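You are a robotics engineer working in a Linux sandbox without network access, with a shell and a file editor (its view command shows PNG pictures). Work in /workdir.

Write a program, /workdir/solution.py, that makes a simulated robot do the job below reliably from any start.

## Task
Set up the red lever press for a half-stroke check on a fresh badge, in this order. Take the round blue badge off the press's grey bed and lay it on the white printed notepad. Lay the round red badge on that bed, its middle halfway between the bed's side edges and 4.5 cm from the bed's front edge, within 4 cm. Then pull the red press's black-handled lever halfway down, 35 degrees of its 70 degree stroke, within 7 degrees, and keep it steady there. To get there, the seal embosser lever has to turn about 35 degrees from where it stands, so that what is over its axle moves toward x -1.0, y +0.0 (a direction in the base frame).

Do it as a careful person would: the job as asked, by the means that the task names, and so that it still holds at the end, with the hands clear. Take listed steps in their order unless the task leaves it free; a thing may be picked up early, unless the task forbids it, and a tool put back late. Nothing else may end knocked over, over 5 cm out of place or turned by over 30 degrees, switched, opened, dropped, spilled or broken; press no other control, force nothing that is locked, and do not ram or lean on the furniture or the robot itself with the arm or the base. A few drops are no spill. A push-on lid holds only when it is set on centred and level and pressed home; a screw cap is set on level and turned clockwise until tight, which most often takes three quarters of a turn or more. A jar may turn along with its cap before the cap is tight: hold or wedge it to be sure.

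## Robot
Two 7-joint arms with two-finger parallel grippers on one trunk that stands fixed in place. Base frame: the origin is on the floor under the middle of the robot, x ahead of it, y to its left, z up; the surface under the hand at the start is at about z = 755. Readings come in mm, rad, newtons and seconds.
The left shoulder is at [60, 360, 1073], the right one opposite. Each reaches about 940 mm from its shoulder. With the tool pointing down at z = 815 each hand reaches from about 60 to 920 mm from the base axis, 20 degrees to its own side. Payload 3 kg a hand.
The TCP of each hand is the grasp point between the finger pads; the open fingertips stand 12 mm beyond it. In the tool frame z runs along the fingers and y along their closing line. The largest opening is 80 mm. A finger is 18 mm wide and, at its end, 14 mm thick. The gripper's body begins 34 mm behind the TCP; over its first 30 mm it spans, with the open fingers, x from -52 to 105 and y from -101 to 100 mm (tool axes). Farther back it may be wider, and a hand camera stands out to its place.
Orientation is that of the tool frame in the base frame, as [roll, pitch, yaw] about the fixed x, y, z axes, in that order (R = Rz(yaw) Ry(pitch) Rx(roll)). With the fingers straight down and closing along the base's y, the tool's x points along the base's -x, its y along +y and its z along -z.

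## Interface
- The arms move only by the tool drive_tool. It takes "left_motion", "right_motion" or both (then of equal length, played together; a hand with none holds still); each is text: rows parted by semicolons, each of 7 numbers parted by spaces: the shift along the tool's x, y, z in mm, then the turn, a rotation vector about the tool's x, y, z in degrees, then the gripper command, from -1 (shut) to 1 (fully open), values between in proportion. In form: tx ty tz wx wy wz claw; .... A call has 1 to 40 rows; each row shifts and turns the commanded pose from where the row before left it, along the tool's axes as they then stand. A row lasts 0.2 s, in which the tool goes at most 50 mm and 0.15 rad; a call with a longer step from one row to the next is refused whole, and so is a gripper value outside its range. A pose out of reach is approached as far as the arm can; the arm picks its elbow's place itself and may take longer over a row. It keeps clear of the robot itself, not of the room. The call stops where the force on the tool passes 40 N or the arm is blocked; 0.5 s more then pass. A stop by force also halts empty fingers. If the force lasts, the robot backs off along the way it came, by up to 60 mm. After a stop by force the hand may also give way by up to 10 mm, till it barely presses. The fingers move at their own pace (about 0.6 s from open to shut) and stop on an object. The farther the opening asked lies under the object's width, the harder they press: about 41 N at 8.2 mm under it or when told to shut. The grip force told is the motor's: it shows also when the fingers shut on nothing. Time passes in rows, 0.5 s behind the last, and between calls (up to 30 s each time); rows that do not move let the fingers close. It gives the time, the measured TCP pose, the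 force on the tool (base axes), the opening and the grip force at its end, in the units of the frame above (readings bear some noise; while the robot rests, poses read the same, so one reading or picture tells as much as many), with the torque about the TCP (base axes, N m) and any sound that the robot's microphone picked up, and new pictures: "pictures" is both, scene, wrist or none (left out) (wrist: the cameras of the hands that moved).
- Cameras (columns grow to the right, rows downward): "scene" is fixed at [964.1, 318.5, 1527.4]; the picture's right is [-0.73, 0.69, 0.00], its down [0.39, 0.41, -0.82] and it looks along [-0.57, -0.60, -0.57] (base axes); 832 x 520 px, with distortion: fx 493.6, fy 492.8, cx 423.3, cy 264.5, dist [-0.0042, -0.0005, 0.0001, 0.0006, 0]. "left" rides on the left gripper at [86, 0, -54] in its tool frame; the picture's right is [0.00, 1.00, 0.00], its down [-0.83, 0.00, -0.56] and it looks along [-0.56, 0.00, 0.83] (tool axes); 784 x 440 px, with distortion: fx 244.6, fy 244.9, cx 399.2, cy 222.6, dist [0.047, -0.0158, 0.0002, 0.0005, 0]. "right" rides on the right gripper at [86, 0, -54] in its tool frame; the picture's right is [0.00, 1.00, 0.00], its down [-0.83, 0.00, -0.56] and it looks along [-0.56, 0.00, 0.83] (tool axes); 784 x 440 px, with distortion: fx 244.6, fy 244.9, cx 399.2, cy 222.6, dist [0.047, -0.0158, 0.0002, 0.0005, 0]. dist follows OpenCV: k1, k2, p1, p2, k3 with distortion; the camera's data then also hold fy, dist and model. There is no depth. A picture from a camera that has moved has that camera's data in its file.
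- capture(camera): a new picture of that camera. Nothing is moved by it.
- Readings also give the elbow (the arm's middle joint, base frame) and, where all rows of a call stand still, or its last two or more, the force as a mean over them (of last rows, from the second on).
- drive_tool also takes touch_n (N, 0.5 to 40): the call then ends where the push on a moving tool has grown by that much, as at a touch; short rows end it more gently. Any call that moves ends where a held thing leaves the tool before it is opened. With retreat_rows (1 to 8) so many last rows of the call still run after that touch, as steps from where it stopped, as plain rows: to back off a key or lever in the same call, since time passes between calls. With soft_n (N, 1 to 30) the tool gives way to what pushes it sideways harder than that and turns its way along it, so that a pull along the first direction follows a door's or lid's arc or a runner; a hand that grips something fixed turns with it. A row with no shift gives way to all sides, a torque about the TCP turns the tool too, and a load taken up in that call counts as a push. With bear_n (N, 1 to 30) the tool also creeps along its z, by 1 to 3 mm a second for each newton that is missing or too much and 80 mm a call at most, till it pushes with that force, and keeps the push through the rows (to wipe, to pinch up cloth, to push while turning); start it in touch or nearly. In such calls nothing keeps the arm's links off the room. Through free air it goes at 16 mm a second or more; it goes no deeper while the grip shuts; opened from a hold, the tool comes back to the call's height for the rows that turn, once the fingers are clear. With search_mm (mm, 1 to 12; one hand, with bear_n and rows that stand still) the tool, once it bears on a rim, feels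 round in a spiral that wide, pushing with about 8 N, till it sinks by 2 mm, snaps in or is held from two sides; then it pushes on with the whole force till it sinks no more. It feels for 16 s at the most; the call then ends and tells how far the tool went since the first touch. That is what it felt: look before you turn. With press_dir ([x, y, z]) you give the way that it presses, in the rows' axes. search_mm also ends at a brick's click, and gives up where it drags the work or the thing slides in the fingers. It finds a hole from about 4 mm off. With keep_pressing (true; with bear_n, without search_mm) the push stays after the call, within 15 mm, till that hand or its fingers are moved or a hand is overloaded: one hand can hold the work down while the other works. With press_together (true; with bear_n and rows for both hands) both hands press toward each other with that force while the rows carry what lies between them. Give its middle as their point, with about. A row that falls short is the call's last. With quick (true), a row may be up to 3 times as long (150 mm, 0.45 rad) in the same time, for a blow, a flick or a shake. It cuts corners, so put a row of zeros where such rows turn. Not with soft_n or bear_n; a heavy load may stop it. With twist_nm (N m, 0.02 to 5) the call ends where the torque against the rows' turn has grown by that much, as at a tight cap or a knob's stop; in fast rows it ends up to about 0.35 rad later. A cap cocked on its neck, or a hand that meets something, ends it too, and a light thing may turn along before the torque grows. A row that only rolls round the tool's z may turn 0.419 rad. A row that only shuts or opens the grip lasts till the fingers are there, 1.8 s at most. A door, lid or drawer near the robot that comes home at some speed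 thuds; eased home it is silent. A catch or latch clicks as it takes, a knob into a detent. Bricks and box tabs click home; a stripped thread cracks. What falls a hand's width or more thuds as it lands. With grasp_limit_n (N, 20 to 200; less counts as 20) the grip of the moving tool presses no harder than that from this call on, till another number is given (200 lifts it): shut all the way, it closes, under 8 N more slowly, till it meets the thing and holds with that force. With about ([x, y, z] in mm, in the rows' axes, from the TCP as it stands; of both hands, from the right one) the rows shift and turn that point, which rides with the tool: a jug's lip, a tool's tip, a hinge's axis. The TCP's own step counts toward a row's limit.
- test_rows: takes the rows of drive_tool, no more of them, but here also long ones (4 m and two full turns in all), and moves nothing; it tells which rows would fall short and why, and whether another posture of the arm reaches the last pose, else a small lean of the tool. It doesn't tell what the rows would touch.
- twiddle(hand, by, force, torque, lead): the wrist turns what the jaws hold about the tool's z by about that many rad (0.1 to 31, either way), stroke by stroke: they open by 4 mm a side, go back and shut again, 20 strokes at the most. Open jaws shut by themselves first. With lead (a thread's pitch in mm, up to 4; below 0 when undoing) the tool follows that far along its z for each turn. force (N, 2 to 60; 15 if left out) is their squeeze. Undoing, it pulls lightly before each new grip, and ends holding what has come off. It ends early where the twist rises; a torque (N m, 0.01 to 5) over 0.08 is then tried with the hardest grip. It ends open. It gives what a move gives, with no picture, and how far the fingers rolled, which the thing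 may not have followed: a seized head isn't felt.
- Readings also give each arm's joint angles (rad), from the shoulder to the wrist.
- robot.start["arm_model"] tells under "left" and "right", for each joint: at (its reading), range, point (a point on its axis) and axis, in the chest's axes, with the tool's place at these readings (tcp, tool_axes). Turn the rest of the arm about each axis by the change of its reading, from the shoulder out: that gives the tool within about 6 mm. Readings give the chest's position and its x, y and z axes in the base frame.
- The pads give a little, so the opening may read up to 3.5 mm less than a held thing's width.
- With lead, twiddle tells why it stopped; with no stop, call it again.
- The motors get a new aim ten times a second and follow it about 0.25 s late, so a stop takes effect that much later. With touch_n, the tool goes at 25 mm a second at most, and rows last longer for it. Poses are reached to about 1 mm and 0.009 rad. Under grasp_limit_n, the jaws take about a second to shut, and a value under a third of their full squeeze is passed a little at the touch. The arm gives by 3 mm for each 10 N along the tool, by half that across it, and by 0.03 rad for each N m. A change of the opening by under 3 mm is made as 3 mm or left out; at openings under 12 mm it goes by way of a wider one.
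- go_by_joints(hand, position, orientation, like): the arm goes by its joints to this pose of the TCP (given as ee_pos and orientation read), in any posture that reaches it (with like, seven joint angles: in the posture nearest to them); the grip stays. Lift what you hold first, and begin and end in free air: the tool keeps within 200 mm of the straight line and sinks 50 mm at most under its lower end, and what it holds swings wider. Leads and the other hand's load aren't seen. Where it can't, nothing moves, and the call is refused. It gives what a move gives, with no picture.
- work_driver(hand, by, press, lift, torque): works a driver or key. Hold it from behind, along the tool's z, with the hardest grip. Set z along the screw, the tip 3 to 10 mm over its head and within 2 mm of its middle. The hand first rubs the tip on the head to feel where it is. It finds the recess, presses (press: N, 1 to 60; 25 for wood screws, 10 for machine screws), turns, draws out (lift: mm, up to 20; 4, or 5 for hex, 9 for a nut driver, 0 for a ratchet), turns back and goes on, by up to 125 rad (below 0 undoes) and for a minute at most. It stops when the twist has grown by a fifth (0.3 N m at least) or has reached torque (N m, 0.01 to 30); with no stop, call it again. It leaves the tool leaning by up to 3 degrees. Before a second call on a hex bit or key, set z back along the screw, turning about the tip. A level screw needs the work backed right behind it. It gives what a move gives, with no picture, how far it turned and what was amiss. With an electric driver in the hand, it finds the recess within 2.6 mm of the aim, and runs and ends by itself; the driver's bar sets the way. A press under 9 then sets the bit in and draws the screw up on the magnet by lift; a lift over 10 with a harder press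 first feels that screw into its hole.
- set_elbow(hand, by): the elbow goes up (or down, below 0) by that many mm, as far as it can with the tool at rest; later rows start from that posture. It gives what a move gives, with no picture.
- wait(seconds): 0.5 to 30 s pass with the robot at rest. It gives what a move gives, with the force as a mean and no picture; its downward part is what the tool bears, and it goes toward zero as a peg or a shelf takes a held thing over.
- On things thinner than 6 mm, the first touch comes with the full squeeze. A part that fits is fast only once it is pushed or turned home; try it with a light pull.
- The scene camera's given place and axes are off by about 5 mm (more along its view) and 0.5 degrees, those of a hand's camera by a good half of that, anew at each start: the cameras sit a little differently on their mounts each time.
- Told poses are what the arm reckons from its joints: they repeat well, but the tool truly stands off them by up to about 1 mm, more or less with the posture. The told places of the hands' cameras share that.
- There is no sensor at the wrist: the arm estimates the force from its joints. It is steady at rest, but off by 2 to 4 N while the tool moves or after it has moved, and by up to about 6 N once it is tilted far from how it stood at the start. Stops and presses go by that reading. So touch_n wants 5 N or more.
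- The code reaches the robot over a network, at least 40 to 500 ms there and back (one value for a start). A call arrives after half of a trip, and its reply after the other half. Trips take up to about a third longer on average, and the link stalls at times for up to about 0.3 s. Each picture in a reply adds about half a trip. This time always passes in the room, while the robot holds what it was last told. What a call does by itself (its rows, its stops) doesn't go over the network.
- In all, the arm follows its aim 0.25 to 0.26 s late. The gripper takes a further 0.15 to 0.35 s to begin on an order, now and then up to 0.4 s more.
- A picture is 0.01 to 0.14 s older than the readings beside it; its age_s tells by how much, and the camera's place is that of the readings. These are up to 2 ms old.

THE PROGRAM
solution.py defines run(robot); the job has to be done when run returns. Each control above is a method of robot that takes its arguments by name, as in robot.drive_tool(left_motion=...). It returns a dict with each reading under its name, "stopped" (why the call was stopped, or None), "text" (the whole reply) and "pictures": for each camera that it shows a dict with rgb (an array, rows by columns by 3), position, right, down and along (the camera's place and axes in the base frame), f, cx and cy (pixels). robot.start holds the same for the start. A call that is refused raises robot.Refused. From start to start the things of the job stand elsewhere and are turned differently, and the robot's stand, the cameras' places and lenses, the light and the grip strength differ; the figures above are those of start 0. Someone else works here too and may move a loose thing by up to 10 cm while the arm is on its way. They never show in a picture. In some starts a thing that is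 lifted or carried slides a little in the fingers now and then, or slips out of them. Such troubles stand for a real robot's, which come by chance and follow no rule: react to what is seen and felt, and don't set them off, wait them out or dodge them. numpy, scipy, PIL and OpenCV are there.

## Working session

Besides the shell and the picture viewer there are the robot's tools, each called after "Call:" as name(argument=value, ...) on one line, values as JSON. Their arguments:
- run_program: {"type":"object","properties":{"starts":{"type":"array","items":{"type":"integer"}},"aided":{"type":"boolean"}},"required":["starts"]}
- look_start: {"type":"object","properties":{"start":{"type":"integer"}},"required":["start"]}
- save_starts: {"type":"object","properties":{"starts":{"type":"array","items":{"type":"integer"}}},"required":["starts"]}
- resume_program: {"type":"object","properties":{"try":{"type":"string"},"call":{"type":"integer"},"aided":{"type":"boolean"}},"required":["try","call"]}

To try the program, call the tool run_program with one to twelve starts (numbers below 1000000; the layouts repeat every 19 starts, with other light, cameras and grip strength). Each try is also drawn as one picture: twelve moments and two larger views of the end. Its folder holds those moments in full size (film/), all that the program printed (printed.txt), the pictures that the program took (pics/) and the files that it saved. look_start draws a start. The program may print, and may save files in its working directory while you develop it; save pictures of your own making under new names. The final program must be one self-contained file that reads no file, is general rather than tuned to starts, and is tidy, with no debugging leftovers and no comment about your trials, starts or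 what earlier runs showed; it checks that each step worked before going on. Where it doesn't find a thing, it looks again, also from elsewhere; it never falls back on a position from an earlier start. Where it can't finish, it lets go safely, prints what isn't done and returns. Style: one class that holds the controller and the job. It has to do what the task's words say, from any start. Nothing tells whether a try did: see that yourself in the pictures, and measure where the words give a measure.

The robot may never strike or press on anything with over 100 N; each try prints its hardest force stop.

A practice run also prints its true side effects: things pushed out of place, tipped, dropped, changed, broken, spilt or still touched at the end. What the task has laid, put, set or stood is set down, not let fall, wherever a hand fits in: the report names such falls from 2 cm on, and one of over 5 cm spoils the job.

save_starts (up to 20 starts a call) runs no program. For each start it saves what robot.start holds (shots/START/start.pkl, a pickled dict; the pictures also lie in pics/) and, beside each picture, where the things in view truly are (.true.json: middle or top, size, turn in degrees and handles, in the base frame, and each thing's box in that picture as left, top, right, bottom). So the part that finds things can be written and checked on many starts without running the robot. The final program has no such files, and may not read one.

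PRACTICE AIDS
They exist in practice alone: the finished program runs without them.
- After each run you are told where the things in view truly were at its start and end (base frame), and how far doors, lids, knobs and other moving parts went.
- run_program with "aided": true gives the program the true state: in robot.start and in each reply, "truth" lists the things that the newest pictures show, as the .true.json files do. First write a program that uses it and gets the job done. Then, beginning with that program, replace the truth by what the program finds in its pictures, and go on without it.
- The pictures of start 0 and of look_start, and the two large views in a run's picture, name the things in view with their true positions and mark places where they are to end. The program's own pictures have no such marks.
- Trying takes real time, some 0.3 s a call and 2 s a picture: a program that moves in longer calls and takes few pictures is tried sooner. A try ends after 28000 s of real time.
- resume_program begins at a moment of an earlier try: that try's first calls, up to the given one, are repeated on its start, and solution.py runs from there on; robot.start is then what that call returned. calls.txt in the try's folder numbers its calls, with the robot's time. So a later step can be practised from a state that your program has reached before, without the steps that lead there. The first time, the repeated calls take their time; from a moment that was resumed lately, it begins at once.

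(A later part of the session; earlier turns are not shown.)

```bash
cd /workdir && cat mont.py; for s in 101 104 105 108 110; do echo == $s; ls runs/024_start$s/pics/*.png | xargs -n1 basename | sed 's/.png//' | tr '\n' ' '; echo; done
```

```text
import sys,cv2,numpy as np,glob,os
def mont(files,out,cols=3,w=560):
    ims=[]
    for f in files:
        im=cv2.imread(f); im=cv2.resize(im,(w,int(w*440/784)),interpolation=cv2.INTER_AREA)
        cv2.putText(im,'/'.join(f.split('/')[1::2])[:-4],(5,18),0,.55,(0,255,255),2); ims.append(im)
    while len(ims)%cols: ims.append(ims[0]*0)
    cv2.imwrite(out,np.vstack([np.hstack(ims[i:i+cols]) for i in range(0,len(ims),cols)]))
if __name__=='__main__':
    mont(sys.argv[1:],'v/m.png')
== 101
000_left 000_right 000_scene 002_left 005_right 006_right 008_right 011_right 012_right 016_right 017_right 019_right 021_right 022_right 028_right 030_right 040_right 047_right 052_left 054_left 055_left 058_left 060_left 061_left 063_left 067_left 069_left 071_left 074_left 077_left 093_left 099_right 112_right 115_right 
== 104
000_left 000_right 000_scene 002_left 005_right 006_right 008_right 011_right 012_right 016_right 017_right 019_right 021_right 022_right 028_right 030_right 041_right 048_right 053_left 055_left 056_left 058_left 061_left 062_left 064_left 070_left 073_left 089_left 094_right 107_right 110_right 
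== 105
000_left 000_right 000_scene 002_left 005_right 006_right 008_right 011_right 012_right 016_right 017_right 019_right 021_right 022_right 028_right 030_right 043_right 046_right 047_right 049_right 054_right 057_right 059_right 063_right 065_right 076_right 083_right 087_left 090_left 091_left 093_left 095_left 096_left 098_left 102_left 104_left 120_left 125_right 138_right 140_right 
== 108
000_left 000_right 000_scene 002_left 005_right 006_right 008_right 011_right 012_right 016_right 017_right 019_right 021_right 022_right 028_right 030_right 043_right 046_right 047_right 049_right 054_right 056_right 066_right 074_right 078_left 081_left 082_left 084_left 086_left 087_left 090_left 094_left 096_left 112_left 117_right 130_right 132_right 
== 110
000_left 000_right 000_scene 002_left 005_right 006_right 008_right 011_right 012_right 016_right 017_right 019_right 021_right 022_right 028_right 030_right 032_right 034_right 037_right 047_right 049_right 052_right 062_right 064_right 067_right 077_right 084_right 088_left 091_left 092_left 094_left 096_left 097_left 099_left 103_left 106_left 122_left 127_right 139_right 142_right 
```

```bash
cd /workdir && p=runs/024_start105/pics; q=runs/024_start108/pics; python3 mont.py $p/028_right.png $p/030_right.png $p/043_right.png $p/046_right.png $p/049_right.png $p/054_right.png $p/057_right.png $p/063_right.png $p/076_right.png $q/028_right.png $q/030_right.png $q/043_right.png $q/046_right.png $q/049_right.png $q/056_right.png; cp v/m.png v/m1.png; p=runs/024_start110/pics; q=runs/024_start101/pics;  python3 mont.py $p/028_right.png $p/030_right.png $p/034_right.png $p/037_right.png $p/047_right.png $p/062_right.png $q/063_left.png $q/067_left.png $q/069_left.png $q/071_left.png $q/074_left.png $q/093_left.png; sed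 -n 20,75p runs/024_start105/calls.txt | tr '\n' ';'
```

```text
20 26.3 s drive_tool;21 30.0 s go_by_joints;22 32.6 s drive_tool;23 32.7 s capture;24 34.0 s drive_tool;25 34.0 s capture;26 35.6 s drive_tool;27 38.0 s drive_tool;28 40.2 s drive_tool;29 41.0 s drive_tool;30 42.9 s drive_tool;31 44.6 s test_rows;32 48.5 s drive_tool;33 50.1 s drive_tool;34 53.5 s drive_tool;35 53.6 s capture;36 56.7 s drive_tool;37 56.8 s capture;38 57.1 s capture;39 58.9 s drive_tool;40 59.0 s capture;41 60.3 s go_by_joints;42 62.9 s test_rows;43 67.3 s drive_tool;44 67.4 s capture;45 68.8 s drive_tool;46 68.9 s capture;47 70.6 s drive_tool;48 70.7 s capture;49 74.4 s test_rows;50 76.4 s drive_tool;51 76.5 s capture;52 77.7 s drive_tool;53 77.8 s capture;54 79.1 s drive_tool;55 81.5 s drive_tool;56 84.2 s drive_tool;57 85.0 s drive_tool;58 86.7 s drive_tool;59 91.3 s test_rows;60 96.5 s drive_tool;61 96.6 s capture;62 98.0 s drive_tool;63 99.6 s drive_tool;64 102.0 s drive_tool;65 103.2 s drive_tool;66 105.2 s drive_tool;67 105.3 s capture;68 108.3 s drive_tool;69 110.5 s drive_tool;70 110.6 s capture;71 114.3 s drive_tool;72 114.4 s capture;73 114.6 s capture;74 115.8 s drive_tool;75 115.9 s capture;
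```

View /workdir/v/m1.png

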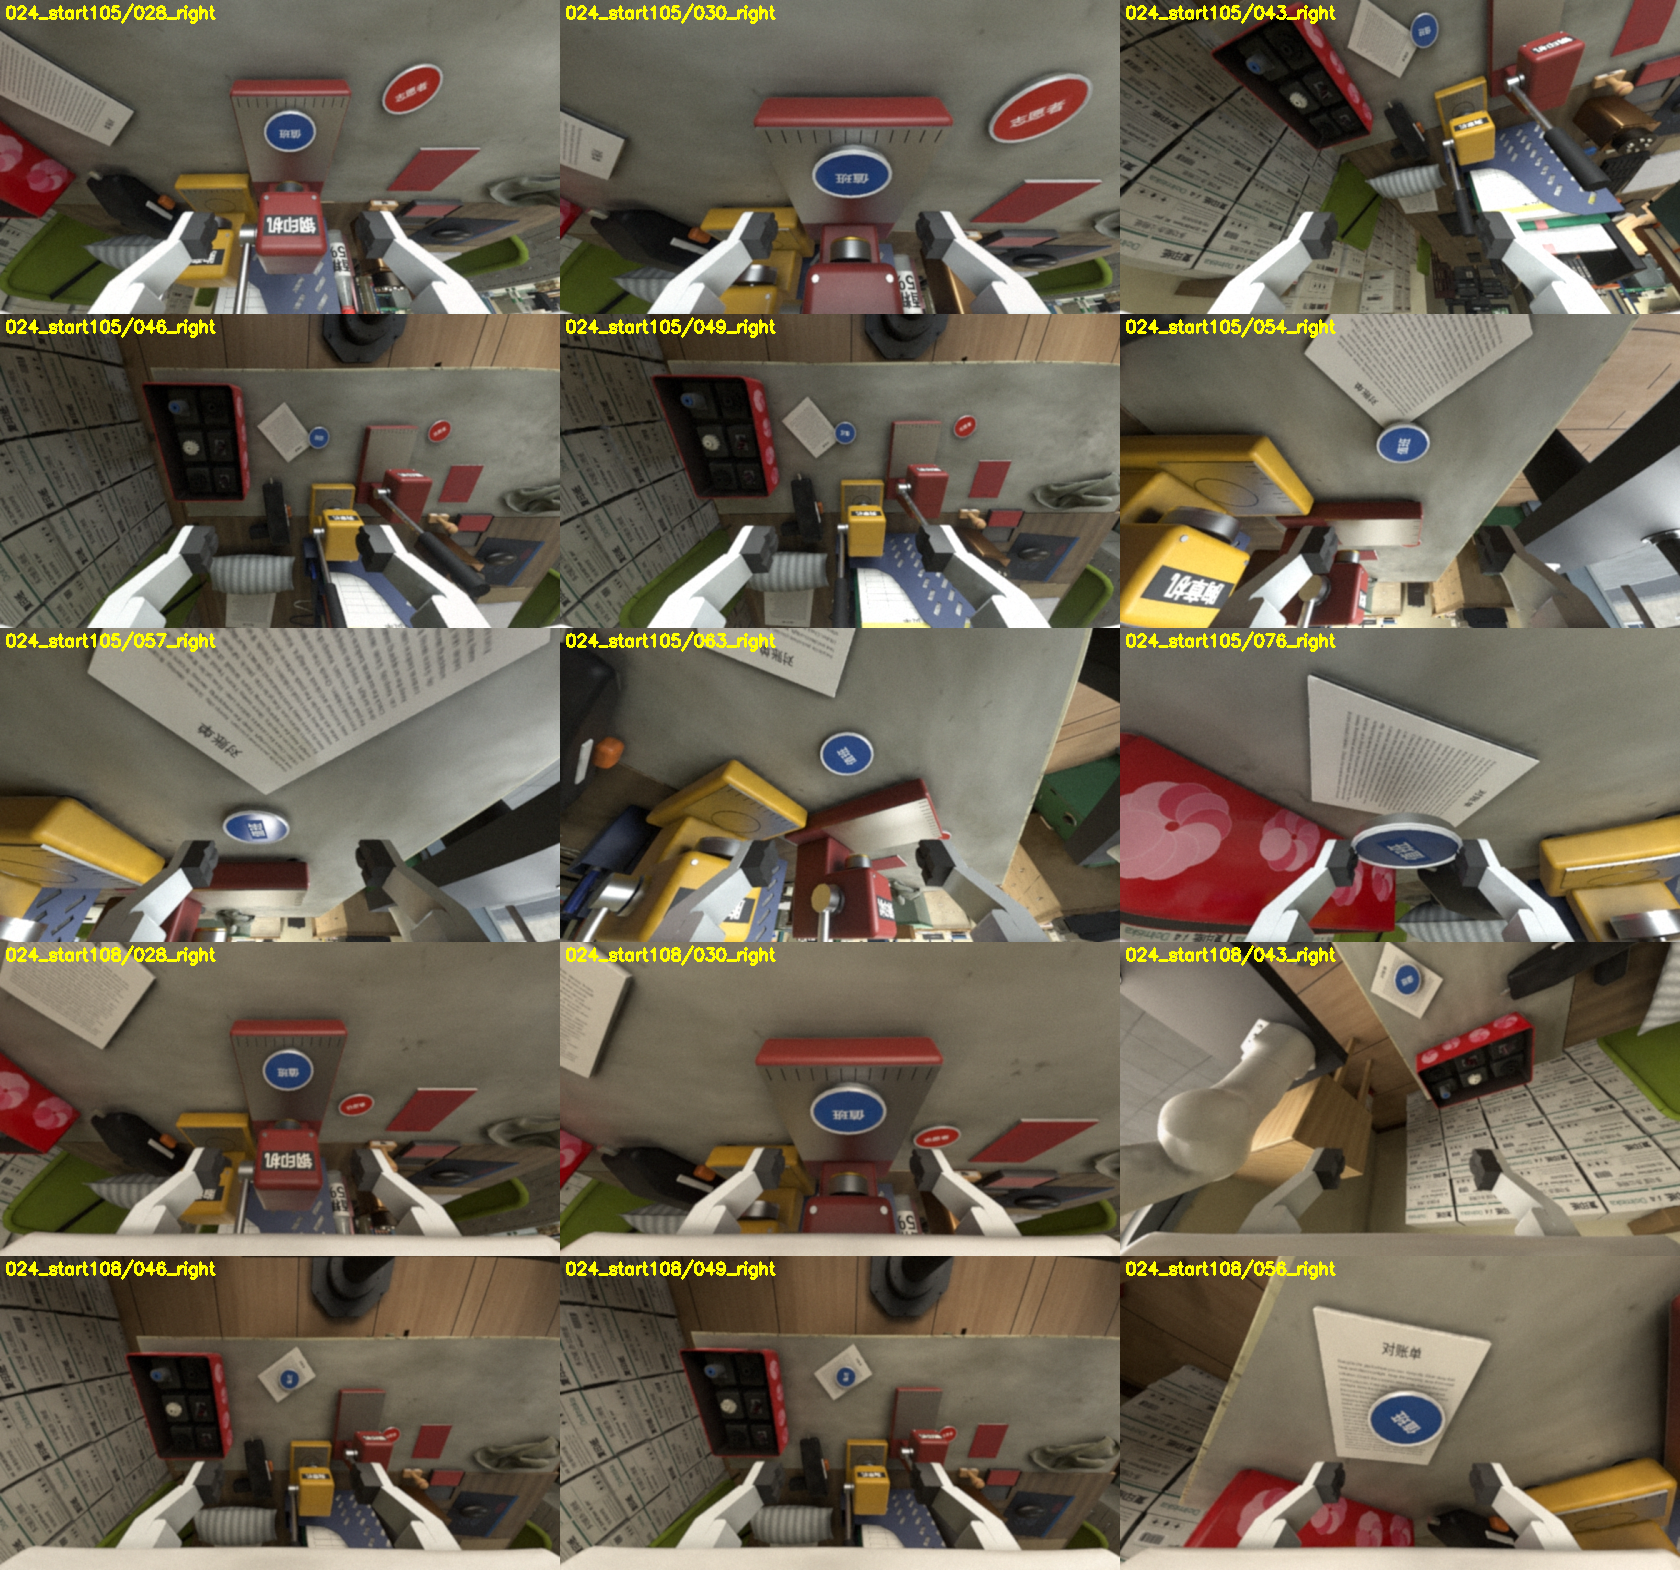

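View /workdir/v/m.png

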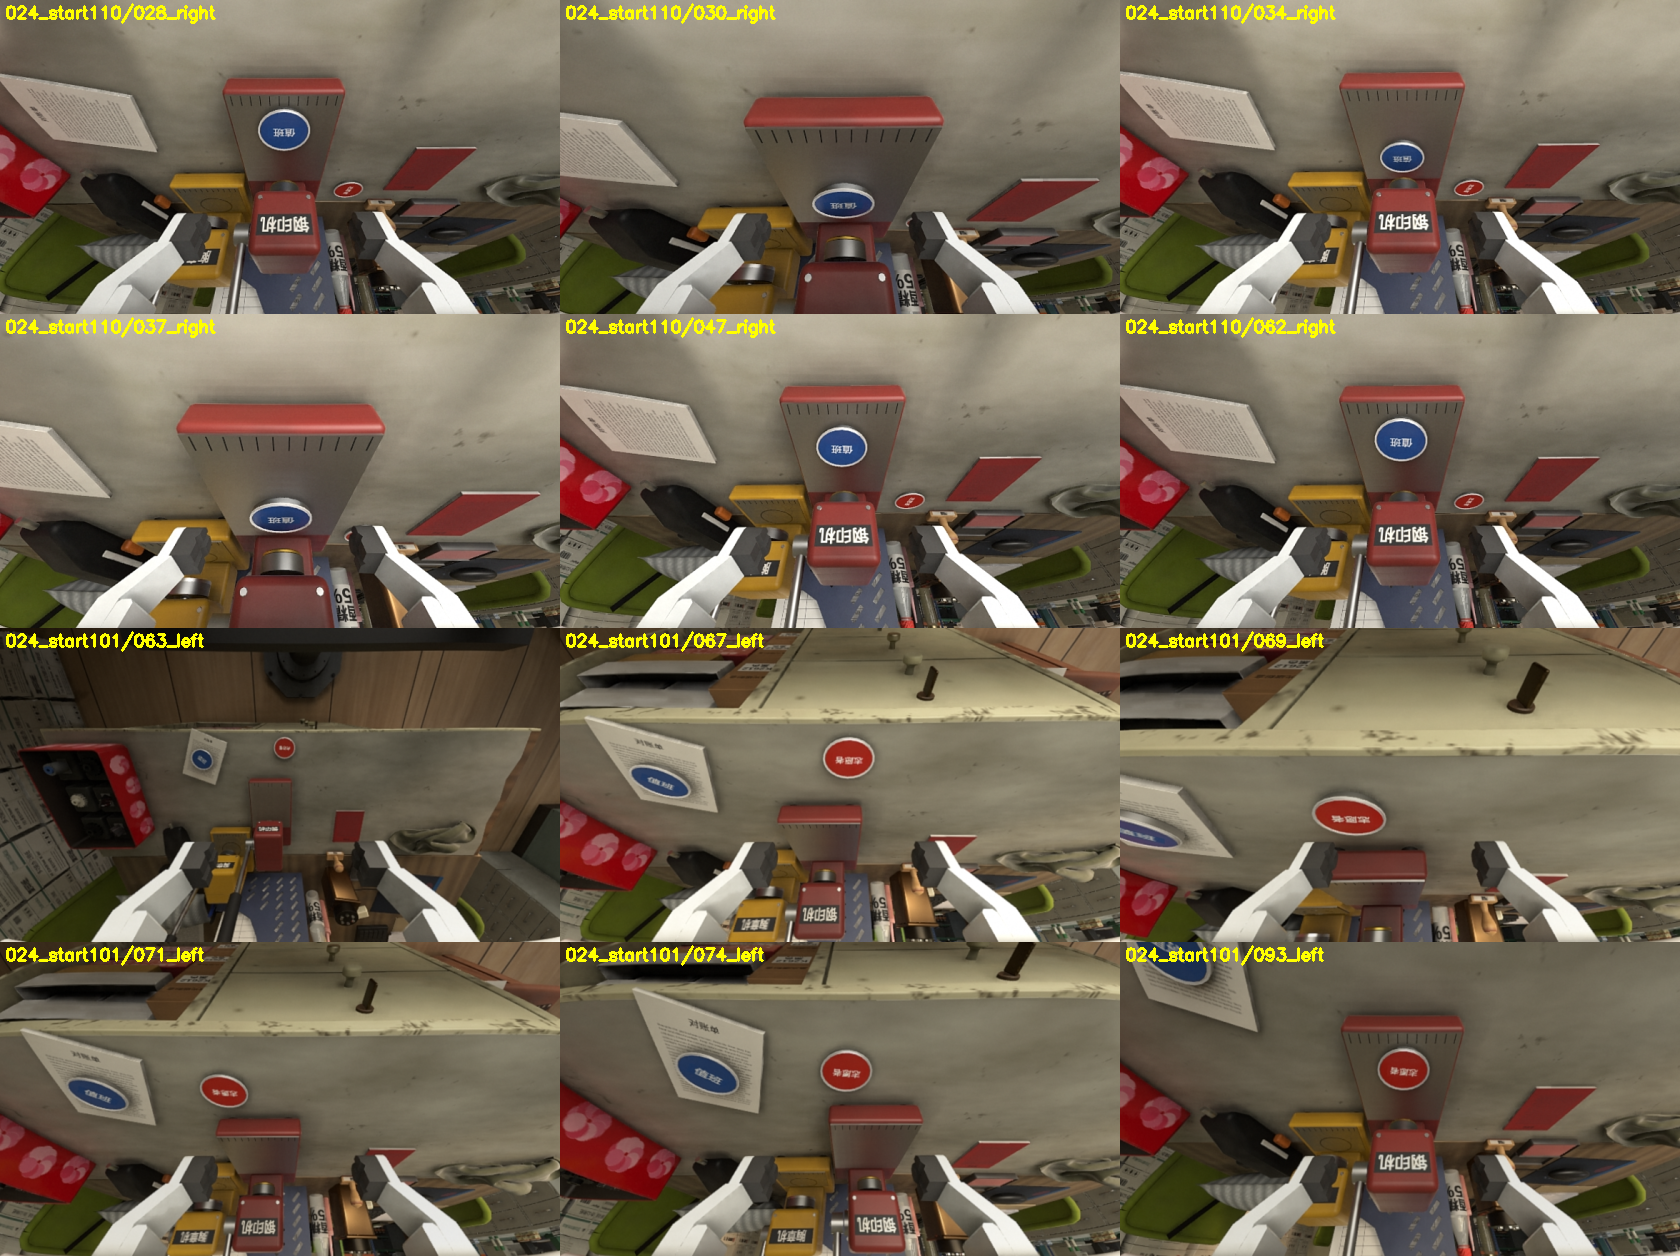

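Call:
run_program(starts=[109,111,112,113,114,115,116,117,118,125,129,131], aided=false)

```text
start 109: the program ran to its end; ended at 166 s after 87 calls; force stops 0; side effects: none; picture: runs/025_start109/film.png
truly, at the start (base frame, mm): blue badge blank middle [546.0, -150.0, 799.0], turned -90.0 degrees; pad of statements middle [433.0, -397.0, 758.0], turned -131.0 degrees; red badge blank middle [511.0, 226.0, 759.0], turned 122.0 degrees; seal embosser bed top [591.0, -150.0, 795.0], turned -90.0 degrees; seal embosser lever middle [650.0, -204.0, 1010.0], turned to 0.0 degrees (shut 0.0, open 70.0); badge press lever middle [770.0, -354.0, 1013.0], turned to 0.0 degrees (shut 0.0, open 70.0)
truly, at the end (base frame, mm): blue badge blank middle [430.0, -399.0, 765.0], turned -39.0 degrees; pad of statements middle [433.0, -397.0, 758.0], turned -131.0 degrees; red badge blank middle [546.0, -151.0, 799.0], turned 122.0 degrees; seal embosser bed top [591.0, -150.0, 795.0], turned -90.0 degrees; seal embosser lever middle [574.0, -204.0, 985.0], turned to 37.1 degrees (shut 0.0, open 70.0); badge press lever middle [770.0, -354.0, 1013.0], turned to 0.0 degrees (shut 0.0, open 70.0)
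truly, parts that move: seal embosser lever turns from 0 (shut) to 70 (open) degrees: 0 at the start, 0 to 37.1 on the way, 37.1 at the end; badge press lever turns from 0 (shut) to 70 (open) degrees: 0 at the start, 0 to 0 on the way, 0 at the end; seal embosser ram slides from -1 (shut) to 31 (open) mm: -1 at the start, -1 to 14.9 on the way, 14.9 at the end; badge press ram slides from -1 (shut) to 31 (open) mm: -1 at the start, -1 to -1 on the way, -1 at the end; cream cabinet top drawer key turns from 0 (shut) to 90 (open) degrees: -0 at the start, -0 to -0 on the way, -0 at the end; cream cabinet top drawer slides from 0 (shut) to 285 (open) mm: 0 at the start, 0 to 0 on the way, 0 at the end
Done: blue badge on the notepad, red badge on the bed, lever at half stroke.

start 111: the program ran to its end; ended at 156 s after 87 calls; force stops 0; side effects: none; picture: runs/025_start111/film.png
truly, at the start (base frame, mm): blue badge blank middle [496.0, -150.0, 799.0], turned -90.0 degrees; pad of statements middle [396.0, -425.0, 758.0], turned -29.0 degrees; red badge blank middle [337.0, -2.0, 759.0], turned 25.0 degrees; seal embosser bed top [541.0, -150.0, 795.0], turned -90.0 degrees; seal embosser lever middle [600.0, -204.0, 1010.0], turned to 0.0 degrees (shut 0.0, open 70.0); badge press lever middle [720.0, -354.0, 1013.0], turned to 0.0 degrees (shut 0.0, open 70.0)
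truly, at the end (base frame, mm): blue badge blank middle [395.0, -423.0, 765.0], turned 180.0 degrees; pad of statements middle [396.0, -425.0, 758.0], turned -29.0 degrees; red badge blank middle [497.0, -149.0, 799.0], turned 157.0 degrees; seal embosser bed top [541.0, -150.0, 795.0], turned -90.0 degrees; seal embosser lever middle [528.0, -204.0, 987.0], turned to 35.0 degrees (shut 0.0, open 70.0); badge press lever middle [720.0, -354.0, 1013.0], turned to 0.0 degrees (shut 0.0, open 70.0)
truly, parts that move: seal embosser lever turns from 0 (shut) to 70 (open) degrees: 0 at the start, 0 to 35 on the way, 35 at the end; badge press lever turns from 0 (shut) to 70 (open) degrees: 0 at the start, 0 to 0 on the way, 0 at the end; seal embosser ram slides from -1 (shut) to 31 (open) mm: -1 at the start, -1 to 14 on the way, 14 at the end; badge press ram slides from -1 (shut) to 31 (open) mm: -1 at the start, -1 to -1 on the way, -1 at the end; cream cabinet top drawer key turns from 0 (shut) to 90 (open) degrees: -0 at the start, -0 to -0 on the way, -0 at the end; cream cabinet top drawer slides from 0 (shut) to 285 (open) mm: 0 at the start, 0 to 0 on the way, 0 at the end
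Done: blue badge on the notepad, red badge on the bed, lever at half stroke.

start 112: the program ran to its end; ended at 157 s after 94 calls; force stops 0; side effects: none; picture: runs/025_start112/film.png
truly, at the start (base frame, mm): blue badge blank middle [496.0, -150.0, 799.0], turned -90.0 degrees; pad of statements middle [492.0, -404.0, 758.0], turned -39.0 degrees; red badge blank middle [393.0, 82.0, 759.0], turned -9.0 degrees; seal embosser bed top [541.0, -150.0, 795.0], turned -90.0 degrees; seal embosser lever middle [600.0, -204.0, 1010.0], turned to 0.0 degrees (shut 0.0, open 70.0); badge press lever middle [720.0, -354.0, 1013.0], turned to 0.0 degrees (shut 0.0, open 70.0)
truly, at the end (base frame, mm): blue badge blank middle [489.0, -406.0, 765.0], turned -90.0 degrees; pad of statements middle [492.0, -404.0, 758.0], turned -39.0 degrees; red badge blank middle [497.0, -150.0, 799.0], turned -7.0 degrees; seal embosser bed top [541.0, -150.0, 795.0], turned -90.0 degrees; seal embosser lever middle [526.0, -204.0, 986.0], turned to 35.9 degrees (shut 0.0, open 70.0); badge press lever middle [720.0, -354.0, 1013.0], turned to 0.0 degrees (shut 0.0, open 70.0)
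truly, parts that move: seal embosser lever turns from 0 (shut) to 70 (open) degrees: 0 at the start, 0 to 35.9 on the way, 35.9 at the end; badge press lever turns from 0 (shut) to 70 (open) degrees: 0 at the start, 0 to 0 on the way, 0 at the end; seal embosser ram slides from -1 (shut) to 31 (open) mm: -1 at the start, -1 to 14.4 on the way, 14.4 at the end; badge press ram slides from -1 (shut) to 31 (open) mm: -1 at the start, -1 to -1 on the way, -1 at the end; cream cabinet top drawer key turns from 0 (shut) to 90 (open) degrees: -0 at the start, -0 to -0 on the way, -0 at the end; cream cabinet top drawer slides from 0 (shut) to 285 (open) mm: 0 at the start, 0 to 0 on the way, 0 at the end; cream cabinet middle drawer slides from 0 (shut) to 285 (open) mm: 0 at the start, 0 to 0 on the way, 0 at the end
Done: blue badge on the notepad, red badge on the bed, lever at half stroke.

start 113: the program ran to its end; ended at 183 s after 86 calls; force stops 0; side effects: none; picture: runs/025_start113/film.png
truly, at the start (base frame, mm): blue badge blank middle [546.0, -150.0, 799.0], turned -90.0 degrees; pad of statements middle [485.0, -451.0, 758.0], turned 8.0 degrees; red badge blank middle [629.0, -14.0, 759.0], turned -86.0 degrees; seal embosser bed top [591.0, -150.0, 795.0], turned -90.0 degrees; seal embosser lever middle [650.0, -204.0, 1010.0], turned to 0.0 degrees (shut 0.0, open 70.0); badge press lever middle [770.0, -354.0, 1013.0], turned to 0.0 degrees (shut 0.0, open 70.0)
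truly, at the end (base frame, mm): blue badge blank middle [485.0, -449.0, 765.0], turned -135.0 degrees; pad of statements middle [485.0, -451.0, 758.0], turned 8.0 degrees; red badge blank middle [549.0, -149.0, 799.0], turned -26.0 degrees; seal embosser bed top [591.0, -150.0, 795.0], turned -90.0 degrees; seal embosser lever middle [576.0, -204.0, 986.0], turned to 36.1 degrees (shut 0.0, open 70.0); badge press lever middle [770.0, -354.0, 1013.0], turned to 0.0 degrees (shut 0.0, open 70.0)
truly, parts that move: seal embosser lever turns from 0 (shut) to 70 (open) degrees: 0 at the start, 0 to 36.1 on the way, 36.1 at the end; badge press lever turns from 0 (shut) to 70 (open) degrees: 0 at the start, 0 to 0 on the way, 0 at the end; seal embosser ram slides from -1 (shut) to 31 (open) mm: -1 at the start, -1 to 14.5 on the way, 14.5 at the end; badge press ram slides from -1 (shut) to 31 (open) mm: -1 at the start, -1 to -1 on the way, -1 at the end; cream cabinet top drawer key turns from 0 (shut) to 90 (open) degrees: -0 at the start, -0 to -0 on the way, -0 at the end; cream cabinet top drawer slides from 0 (shut) to 285 (open) mm: 0 at the start, 0 to 0 on the way, 0 at the end
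Done: blue badge on the notepad, red badge on the bed, lever at half stroke.

start 114: the program ran to its end; ended at 191 s after 86 calls; force stops 0; side effects: none; picture: runs/025_start114/film.png
truly, at the start (base frame, mm): blue badge blank middle [546.0, -200.0, 799.0], turned -90.0 degrees; pad of statements middle [529.0, -525.0, 758.0], turned -99.0 degrees; red badge blank middle [573.0, 0.0, 759.0], turned -116.0 degrees; seal embosser bed top [591.0, -200.0, 795.0], turned -90.0 degrees; seal embosser lever middle [650.0, -254.0, 1010.0], turned to 0.0 degrees (shut 0.0, open 70.0)
truly, at the end (base frame, mm): blue badge blank middle [526.0, -525.0, 765.0], turned -165.0 degrees; pad of statements middle [529.0, -525.0, 758.0], turned -99.0 degrees; red badge blank middle [549.0, -201.0, 799.0], turned -116.0 degrees; seal embosser bed top [591.0, -200.0, 795.0], turned -90.0 degrees; seal embosser lever middle [578.0, -254.0, 987.0], turned to 35.0 degrees (shut 0.0, open 70.0); badge press lever middle [770.0, -404.0, 1013.0], turned to 0.0 degrees (shut 0.0, open 70.0)
truly, parts that move: seal embosser lever turns from 0 (shut) to 70 (open) degrees: 0 at the start, 0 to 35 on the way, 35 at the end; badge press lever turns from 0 (shut) to 70 (open) degrees: 0 at the start, 0 to 0 on the way, 0 at the end; seal embosser ram slides from -1 (shut) to 31 (open) mm: -1 at the start, -1 to 14 on the way, 14 at the end; badge press ram slides from -1 (shut) to 31 (open) mm: -1 at the start, -1 to -1 on the way, -1 at the end; cream cabinet top drawer key turns from 0 (shut) to 90 (open) degrees: -0 at the start, -0 to -0 on the way, -0 at the end; cream cabinet top drawer slides from 0 (shut) to 285 (open) mm: 0 at the start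, 0 to 0 on the way, 0 at the end
Done: blue badge on the notepad, red badge on the bed, lever at half stroke.

start 115: the program ran to its end; ended at 152 s after 87 calls; force stops 0; side effects: none; picture: runs/025_start115/film.png
truly, at the start (base frame, mm): blue badge blank middle [546.0, -200.0, 799.0], turned -90.0 degrees; pad of statements middle [449.0, -428.0, 758.0], turned 117.0 degrees; red badge blank middle [393.0, 44.0, 759.0], turned -126.0 degrees; seal embosser bed top [591.0, -200.0, 795.0], turned -90.0 degrees; seal embosser lever middle [650.0, -254.0, 1010.0], turned to 0.0 degrees (shut 0.0, open 70.0)
truly, at the end (base frame, mm): blue badge blank middle [447.0, -429.0, 765.0], turned -85.0 degrees; pad of statements middle [449.0, -428.0, 758.0], turned 117.0 degrees; red badge blank middle [546.0, -201.0, 799.0], turned -126.0 degrees; seal embosser bed top [591.0, -200.0, 795.0], turned -90.0 degrees; seal embosser lever middle [576.0, -254.0, 986.0], turned to 36.2 degrees (shut 0.0, open 70.0); badge press lever middle [770.0, -404.0, 1013.0], turned to 0.0 degrees (shut 0.0, open 70.0)
truly, parts that move: seal embosser lever turns from 0 (shut) to 70 (open) degrees: 0 at the start, 0 to 36.2 on the way, 36.2 at the end; badge press lever turns from 0 (shut) to 70 (open) degrees: 0 at the start, 0 to 0 on the way, 0 at the end; seal embosser ram slides from -1 (shut) to 31 (open) mm: -1 at the start, -1 to 14.5 on the way, 14.5 at the end; badge press ram slides from -1 (shut) to 31 (open) mm: -1 at the start, -1 to -1 on the way, -1 at the end; cream cabinet top drawer key turns from 0 (shut) to 90 (open) degrees: -0 at the start, -0 to -0 on the way, -0 at the end; cream cabinet top drawer slides from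 0 (shut) to 285 (open) mm: 0 at the start, 0 to 0 on the way, 0 at the end; cream cabinet middle drawer slides from 0 (shut) to 285 (open) mm: 0 at the start, 0 to 0 on the way, 0 at the end
Done: blue badge on the notepad, red badge on the bed, lever at half stroke.

start 116: the program ran to its end; ended at 205 s after 117 calls; force stops 0; side effects: none; picture: runs/025_start116/film.png
truly, at the start (base frame, mm): blue badge blank middle [496.0, -150.0, 799.0], turned -90.0 degrees; pad of statements middle [462.0, -422.0, 758.0], turned -27.0 degrees; red badge blank middle [389.0, 187.0, 759.0], turned -90.0 degrees; seal embosser bed top [541.0, -150.0, 795.0], turned -90.0 degrees; seal embosser lever middle [600.0, -204.0, 1010.0], turned to 0.0 degrees (shut 0.0, open 70.0); badge press lever middle [720.0, -354.0, 1013.0], turned to 0.0 degrees (shut 0.0, open 70.0)
truly, at the end (base frame, mm): blue badge blank middle [462.0, -423.0, 765.0], turned -121.0 degrees; pad of statements middle [462.0, -422.0, 758.0], turned -28.0 degrees; red badge blank middle [500.0, -151.0, 799.0], turned -105.0 degrees; seal embosser bed top [541.0, -150.0, 795.0], turned -90.0 degrees; seal embosser lever middle [528.0, -204.0, 987.0], turned to 35.3 degrees (shut 0.0, open 70.0); badge press lever middle [720.0, -354.0, 1013.0], turned to 0.0 degrees (shut 0.0, open 70.0)
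truly, parts that move: seal embosser lever turns from 0 (shut) to 70 (open) degrees: 0 at the start, 0 to 35.3 on the way, 35.3 at the end; badge press lever turns from 0 (shut) to 70 (open) degrees: 0 at the start, 0 to 0 on the way, 0 at the end; seal embosser ram slides from -1 (shut) to 31 (open) mm: -1 at the start, -1 to 14.1 on the way, 14.1 at the end; badge press ram slides from -1 (shut) to 31 (open) mm: -1 at the start, -1 to -1 on the way, -1 at the end; cream cabinet top drawer key turns from 0 (shut) to 90 (open) degrees: -0 at the start, -0 to -0 on the way, -0 at the end; cream cabinet top drawer slides from 0 (shut) to 285 (open) mm: 0 at the start, 0 to 0 on the way, 0 at the end; cream cabinet middle drawer slides from 0 (shut) to 285 (open) mm: 0 at the start, 0 to 0 on the way, 0 at the end
Done: blue badge on the notepad, red badge on the bed, lever at half stroke.

start 117: the program ran to its end; ended at 189 s after 112 calls; force stops 0; side effects: none; picture: runs/025_start117/film.png
truly, at the start (base frame, mm): blue badge blank middle [496.0, -150.0, 799.0], turned -90.0 degrees; pad of statements middle [441.0, -440.0, 758.0], turned -30.0 degrees; red badge blank middle [364.0, 213.0, 759.0], turned 153.0 degrees; seal embosser bed top [541.0, -150.0, 795.0], turned -90.0 degrees; seal embosser lever middle [600.0, -204.0, 1010.0], turned to 0.0 degrees (shut 0.0, open 70.0); badge press lever middle [720.0, -354.0, 1013.0], turned to 0.0 degrees (shut 0.0, open 70.0)
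truly, at the end (base frame, mm): blue badge blank middle [442.0, -440.0, 765.0], turned -169.0 degrees; pad of statements middle [441.0, -440.0, 758.0], turned -30.0 degrees; red badge blank middle [500.0, -149.0, 799.0], turned 94.0 degrees; seal embosser bed top [541.0, -150.0, 795.0], turned -90.0 degrees; seal embosser lever middle [528.0, -204.0, 987.0], turned to 35.1 degrees (shut 0.0, open 70.0); badge press lever middle [720.0, -354.0, 1013.0], turned to 0.0 degrees (shut 0.0, open 70.0)
truly, parts that move: seal embosser lever turns from 0 (shut) to 70 (open) degrees: 0 at the start, 0 to 35.1 on the way, 35.1 at the end; badge press lever turns from 0 (shut) to 70 (open) degrees: 0 at the start, 0 to 0 on the way, 0 at the end; seal embosser ram slides from -1 (shut) to 31 (open) mm: -1 at the start, -1 to 14.1 on the way, 14.1 at the end; badge press ram slides from -1 (shut) to 31 (open) mm: -1 at the start, -1 to -1 on the way, -1 at the end; cream cabinet top drawer key turns from 0 (shut) to 90 (open) degrees: -0 at the start, -0 to -0 on the way, -0 at the end; cream cabinet top drawer slides from 0 (shut) to 285 (open) mm: 0 at the start, 0 to 0 on the way, 0 at the end
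Done: blue badge on the notepad, red badge on the bed, lever at half stroke.

start 118: the program ran to its end; ended at 143 s after 86 calls; force stops 0; side effects: none; picture: runs/025_start118/film.png
truly, at the start (base frame, mm): blue badge blank middle [596.0, -150.0, 799.0], turned -90.0 degrees; pad of statements middle [604.0, -465.0, 758.0], turned 5.0 degrees; red badge blank middle [531.0, 89.0, 759.0], turned -146.0 degrees; seal embosser bed top [641.0, -150.0, 795.0], turned -90.0 degrees; seal embosser lever middle [700.0, -204.0, 1010.0], turned to 0.0 degrees (shut 0.0, open 70.0)
truly, at the end (base frame, mm): blue badge blank middle [603.0, -463.0, 765.0], turned -150.0 degrees; pad of statements middle [604.0, -465.0, 758.0], turned 5.0 degrees; red badge blank middle [596.0, -151.0, 799.0], turned -146.0 degrees; seal embosser bed top [641.0, -150.0, 795.0], turned -90.0 degrees; seal embosser lever middle [626.0, -204.0, 986.0], turned to 36.0 degrees (shut 0.0, open 70.0); badge press lever middle [820.0, -354.0, 1013.0], turned to 0.0 degrees (shut 0.0, open 70.0)
truly, parts that move: seal embosser lever turns from 0 (shut) to 70 (open) degrees: 0 at the start, 0 to 36 on the way, 36 at the end; badge press lever turns from 0 (shut) to 70 (open) degrees: 0 at the start, 0 to 0 on the way, 0 at the end; seal embosser ram slides from -1 (shut) to 31 (open) mm: -1 at the start, -1 to 14.4 on the way, 14.4 at the end; badge press ram slides from -1 (shut) to 31 (open) mm: -1 at the start, -1 to -1 on the way, -1 at the end; cream cabinet top drawer key turns from 0 (shut) to 90 (open) degrees: -0 at the start, -0 to -0 on the way, -0 at the end; cream cabinet top drawer slides from 0 (shut) to 285 (open) mm: 0 at the start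, 0 to 0 on the way, 0 at the end
Done: blue badge on the notepad, red badge on the bed, lever at half stroke.

start 125: the program ran to its end; ended at 167 s after 87 calls; force stops 1, the hardest at 40 N; side effects: none; picture: runs/025_start125/film.png
truly, at the start (base frame, mm): blue badge blank middle [446.0, -150.0, 799.0], turned -90.0 degrees; pad of statements middle [392.0, -444.0, 758.0], turned -40.0 degrees; red badge blank middle [328.0, -95.0, 759.0], turned 29.0 degrees; seal embosser bed top [491.0, -150.0, 795.0], turned -90.0 degrees; seal embosser lever middle [550.0, -204.0, 1010.0], turned to 0.0 degrees (shut 0.0, open 70.0); badge press lever middle [670.0, -354.0, 1013.0], turned to 0.0 degrees (shut 0.0, open 70.0)
truly, at the end (base frame, mm): blue badge blank middle [391.0, -441.0, 765.0], turned 149.0 degrees; pad of statements middle [392.0, -444.0, 758.0], turned -40.0 degrees; red badge blank middle [446.0, -149.0, 799.0], turned 29.0 degrees; seal embosser bed top [491.0, -150.0, 795.0], turned -90.0 degrees; seal embosser lever middle [478.0, -204.0, 987.0], turned to 35.3 degrees (shut 0.0, open 70.0); badge press lever middle [670.0, -354.0, 1013.0], turned to 0.0 degrees (shut 0.0, open 70.0)
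truly, parts that move: seal embosser lever turns from 0 (shut) to 70 (open) degrees: 0 at the start, 0 to 35.3 on the way, 35.3 at the end; badge press lever turns from 0 (shut) to 70 (open) degrees: 0 at the start, 0 to 0 on the way, 0 at the end; seal embosser ram slides from -1 (shut) to 31 (open) mm: -1 at the start, -1 to 14.1 on the way, 14.1 at the end; badge press ram slides from -1 (shut) to 31 (open) mm: -1 at the start, -1 to -1 on the way, -1 at the end; cream cabinet top drawer key turns from 0 (shut) to 90 (open) degrees: -0 at the start, -0 to -0 on the way, -0 at the end; cream cabinet top drawer slides from 0 (shut) to 285 (open) mm: 0 at the start, 0 to 0 on the way, 0 at the end; cream cabinet middle drawer slides from 0 (shut) to 285 (open) mm: 0 at the start, 0 to 0 on the way, 0 at the end
Done: blue badge on the notepad, red badge on the bed, lever at half stroke.

start 129: the program ran to its end; ended at 162 s after 86 calls; force stops 0; side effects: none; picture: runs/025_start129/film.png
truly, at the start (base frame, mm): blue badge blank middle [446.0, -150.0, 799.0], turned -90.0 degrees; pad of statements middle [462.0, -417.0, 758.0], turned 168.0 degrees; red badge blank middle [645.0, -11.0, 759.0], turned -11.0 degrees; seal embosser bed top [491.0, -150.0, 795.0], turned -90.0 degrees; seal embosser lever middle [550.0, -204.0, 1010.0], turned to 0.0 degrees (shut 0.0, open 70.0); badge press lever middle [670.0, -354.0, 1013.0], turned to 0.0 degrees (shut 0.0, open 70.0)
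truly, at the end (base frame, mm): blue badge blank middle [460.0, -417.0, 765.0], turned -97.0 degrees; pad of statements middle [462.0, -417.0, 758.0], turned 168.0 degrees; red badge blank middle [447.0, -151.0, 799.0], turned 81.0 degrees; seal embosser bed top [491.0, -150.0, 795.0], turned -90.0 degrees; seal embosser lever middle [475.0, -204.0, 985.0], turned to 36.9 degrees (shut 0.0, open 70.0); badge press lever middle [670.0, -354.0, 1013.0], turned to 0.0 degrees (shut 0.0, open 70.0)
truly, parts that move: seal embosser lever turns from 0 (shut) to 70 (open) degrees: 0 at the start, 0 to 36.9 on the way, 36.9 at the end; badge press lever turns from 0 (shut) to 70 (open) degrees: 0 at the start, 0 to 0 on the way, 0 at the end; seal embosser ram slides from -1 (shut) to 31 (open) mm: -1 at the start, -1 to 14.8 on the way, 14.8 at the end; badge press ram slides from -1 (shut) to 31 (open) mm: -1 at the start, -1 to -1 on the way, -1 at the end; cream cabinet top drawer key turns from 0 (shut) to 90 (open) degrees: -0 at the start, -0 to -0 on the way, -0 at the end; cream cabinet top drawer slides from 0 (shut) to 285 (open) mm: 0 at the start, 0 to 0 on the way, 0 at the end
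Done: blue badge on the notepad, red badge on the bed, lever at half stroke.

start 131: the program ran to its end; ended at 163 s after 87 calls; force stops 0; side effects: none; picture: runs/025_start131/film.png
truly, at the start (base frame, mm): blue badge blank middle [496.0, -150.0, 799.0], turned -90.0 degrees; pad of statements middle [492.0, -404.0, 758.0], turned -39.0 degrees; red badge blank middle [393.0, 82.0, 759.0], turned -9.0 degrees; seal embosser bed top [541.0, -150.0, 795.0], turned -90.0 degrees; seal embosser lever middle [600.0, -204.0, 1010.0], turned to 0.0 degrees (shut 0.0, open 70.0); badge press lever middle [720.0, -354.0, 1013.0], turned to 0.0 degrees (shut 0.0, open 70.0)
truly, at the end (base frame, mm): blue badge blank middle [490.0, -403.0, 765.0], turned -90.0 degrees; pad of statements middle [492.0, -404.0, 758.0], turned -39.0 degrees; red badge blank middle [498.0, -151.0, 799.0], turned -10.0 degrees; seal embosser bed top [541.0, -150.0, 795.0], turned -90.0 degrees; seal embosser lever middle [527.0, -204.0, 986.0], turned to 35.8 degrees (shut 0.0, open 70.0); badge press lever middle [720.0, -354.0, 1013.0], turned to 0.0 degrees (shut 0.0, open 70.0)
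truly, parts that move: seal embosser lever turns from 0 (shut) to 70 (open) degrees: 0 at the start, 0 to 35.8 on the way, 35.8 at the end; badge press lever turns from 0 (shut) to 70 (open) degrees: 0 at the start, 0 to 0 on the way, 0 at the end; seal embosser ram slides from -1 (shut) to 31 (open) mm: -1 at the start, -1 to 14.4 on the way, 14.4 at the end; badge press ram slides from -1 (shut) to 31 (open) mm: -1 at the start, -1 to -1 on the way, -1 at the end; cream cabinet top drawer key turns from 0 (shut) to 90 (open) degrees: -0 at the start, -0 to -0 on the way, -0 at the end; cream cabinet top drawer slides from 0 (shut) to 285 (open) mm: 0 at the start, 0 to 0 on the way, 0 at the end; cream cabinet middle drawer slides from 0 (shut) to 285 (open) mm: 0 at the start, 0 to 0 on the way, 0 at the end
Done: blue badge on the notepad, red badge on the bed, lever at half stroke.
```

```bash
cd /workdir && cat runs/025_start125/calls.txt | tr '\n' ';'; echo; ls runs/025_start125/pics/*.png | xargs -n1 basename | sed 's/.png//' | tr '\n' ' '; cat shim.py; cat brief.py
```

```text
1 3.5 s drive_tool;2 3.7 s capture;3 6.0 s drive_tool;4 6.2 s capture;5 6.6 s capture;6 10.7 s drive_tool;7 10.9 s capture;8 14.0 s drive_tool;9 14.2 s capture;10 14.7 s capture;11 18.1 s drive_tool;12 21.0 s drive_tool;13 21.2 s capture;14 21.7 s capture;15 23.1 s drive_tool;16 23.3 s capture;17 25.0 s drive_tool;18 25.2 s capture;19 25.9 s capture;20 29.3 s drive_tool;21 33.1 s go_by_joints;22 35.8 s drive_tool;23 36.0 s capture;24 37.6 s drive_tool;25 37.8 s capture;26 39.5 s drive_tool;27 41.8 s drive_tool;28 44.2 s drive_tool;29 45.1 s drive_tool;30 47.1 s drive_tool;31 47.7 s test_rows;32 55.6 s drive_tool;33 55.8 s capture;34 57.4 s drive_tool;35 59.1 s drive_tool;36 62.1 s drive_tool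;37 63.4 s drive_tool;38 65.5 s drive_tool;39 65.7 s capture;40 68.9 s drive_tool;41 74.9 s drive_tool;42 75.1 s capture;43 79.4 s drive_tool;44 79.6 s capture;45 80.0 s capture;46 81.4 s drive_tool;47 81.6 s capture;48 83.3 s drive_tool;49 83.5 s capture;50 84.3 s capture;51 86.3 s drive_tool;52 86.5 s capture;53 90.3 s go_by_joints;54 90.7 s test_rows;55 93.6 s drive_tool;56 93.8 s capture;57 95.4 s drive_tool;58 95.6 s capture;59 97.3 s drive_tool;60 99.8 s drive_tool;61 102.2 s drive_tool;62 103.2 s drive_tool;63 105.1 s drive_tool;64 105.3 s test_rows;65 108.8 s drive_tool;66 109.7 s drive_tool;67 111.4 s drive_tool;68 114.2 s drive_tool;69 115.5 s drive_tool;70 117.6 s drive_tool;71 117.8 s capture;72 120.8 s drive_tool;73 125.1 s drive_tool;74 129.8 s drive_tool;75 130.0 s capture;76 134.8 s drive_tool;77 138.3 s drive_tool;78 139.9 s drive_tool;79 147.8 s drive_tool;80 152.5 s wait;81 154.4 s drive_tool;82 156.3 s drive_tool;83 158.2 s drive_tool;84 163.0 s drive_tool;85 163.2 s capture;86 167.0 s wait;87 167.2 s capture;
000_left 000_right 000_scene 002_left 005_right 006_right 008_right 011_right 012_right 016_right 017_right 019_right 021_right 022_right 028_right 030_right 041_right 048_right 053_left 055_left 056_left 059_left 061_left 062_left 065_left 070_left 072_left 089_left 094_right 107_right 110_right 

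_LOG = []
def _wrap():
    import functools, time
    def fmt(v):
        if isinstance(v, dict): return '{..}'
        if isinstance(v, np.ndarray): return str(np.round(v, 1).tolist()) if v.size < 7 else f'arr{v.shape}'
        if isinstance(v, (float, np.floating)): return f'{v:.2f}'
        if isinstance(v, (list, tuple)): return '(' + ','.join(fmt(x) for x in (v if len(v) < 5 else [v[0], '..', v[-1]])) + ')'
        if callable(v): return 'fn'
        return str(v)
    g = globals()
    for n in ('fit_pad', 'fit_press', 'fit_lever', 'camera_shift'):
        def mk(f, n=n):
            def w(*a, **k):
                t = time.process_time(); r = f(*a, **k); _LOG.append(f'    {n} -> {fmt(r)} cpu {time.process_time()-t:.1f}'); return r
            return w
        g[n] = mk(g[n])
    for n in ('spot_badge', 'plan', 'draw_out', 'pick', 'close_on', 'set_down', 'lies_right', 'pull', 'search', 'in_reach', 'look'):
        def mk(f, n=n):
            def w(self, *a, **k):
                t = time.process_time(); r = f(self, *a, **k)
                extra = fmt(self.badge[a[1]]) if n == 'spot_badge' else ''
                if n == 'plan': a = a[:1]; r_ = ' '.join(str(np.round(p[[0, 1, 3]]).astype(int).tolist()) for p in r)
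                else: r_ = r
                _LOG.append(f'  {n}{fmt(a if n != "in_reach" else a[1][-1])} -> {fmt(r_)} {extra} cpu {time.process_time()-t:.1f}'); return r
            return w
        setattr(PressJob, n, mk(getattr(PressJob, n)))
    class Spy:
        def __init__(s, r): s._r = r; s.start = r.start; s.Refused = r.Refused; s.n = 0; s.T = {}
        def __getattr__(s, n):
            f = getattr(s._r, n)
            def w(**k):
                s.n += 1; r = f(**k)
                if n == 'drive_tool':
                    h = 'left' if 'left_motion' in k else 'right'
                    _LOG.append(f"#{s.n} t{r['clock']} {h[0]} n{k[h+'_motion'].count(';')+1} {[x for x in k if 'motion' not in x]} p{r[h+'_ee_pos']} F{r[h+'_force']} w{r[h+'_gripper_width']} q{np.round(r[h+'_joint angles'],2).tolist()} {'STOP '+r['stopped'][:110] if r['stopped'] else ''}")
                if n == 'go_by_joints':
                    h = k['hand']; _LOG.append(f"#{s.n} t{r['clock']} {h[0]} n0 ['joints'] p{r[h+'_ee_pos']} F{r[h+'_force']} w{r[h+'_gripper_width']} q{np.round(r[h+'_joint angles'],2).tolist()} {'STOP '+r['stopped'][:110] if r['stopped'] else ''}")
                if n == 'test_rows' and 'every row' not in r['text']: _LOG.append('  TEST ' + r['text'][:300])
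                if n == 'capture': _LOG.append(f"#{s.n} capture {k['camera']}")
                for t in r.get('truth') or []:
                    if t['name'] in ('blue badge blank', 'red badge blank', 'pad of statements') and s.T.get(t['name']) != (t['centre'], t['tilt']):
                        s.T[t['name']] = (t['centre'], t['tilt']); _LOG.append(f"  TRUTH {t['name']} {t['centre']} tilt {t['tilt']}")
                return r
            return w
    return Spy
_Spy = _wrap()
def run(robot):
    try:
        PressJob(_Spy(robot)).run()
    finally:
        open('log.txt', 'w').write('\n'.join(_LOG) + '\n')
import sys,re
# brief view of a log: truth changes that are not due to carrying, results of steps, stops
for f in sys.argv[1:]:
    print('==',f); last=''; w={'l':80,'r':80}; out=[]
    for l in open(f+'/log.txt'):
        l=l.rstrip()
        m=re.match(r'#(\d+) t(\S+) (\w) n\d+ \[.*?\] p(\[.*?\]) F(\[.*?\]) w(\S+)',l)
        if m:
            last=f'#{m[1]}{m[3]}'; old=w[m[3]]; w[m[3]]=float(m[6])
            if 'STOP' in l and 'changed by' not in l: out.append(f'{last} '+l[l.index('STOP'):][:90])
            if old<70 and w[m[3]]<70 and abs(old-w[m[3]])>1: out.append(f'{last} width {old}->{w[m[3]]}')
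            continue
        if l.startswith('#'): last=l.split()[0]; continue
        s=re.sub(r' *cpu.*','',l.strip()).replace('.0','').replace('{..},','')
        if s.startswith('TRUTH'):
            if min(w.values())>70 or 'pad' in s or not s.endswith(('tilt 0','tilt 1')): out.append(last+' '+s.replace(' badge blank','').replace(' of statements',''))
        elif s.startswith(('draw_out','pull','TEST')) or ('False' in s and not s.startswith('in_reach')): out.append(s[:90])
        elif s.startswith(('pick','set_down')): out.append(s.split('(')[0])
    print(' | '.join(out))
```

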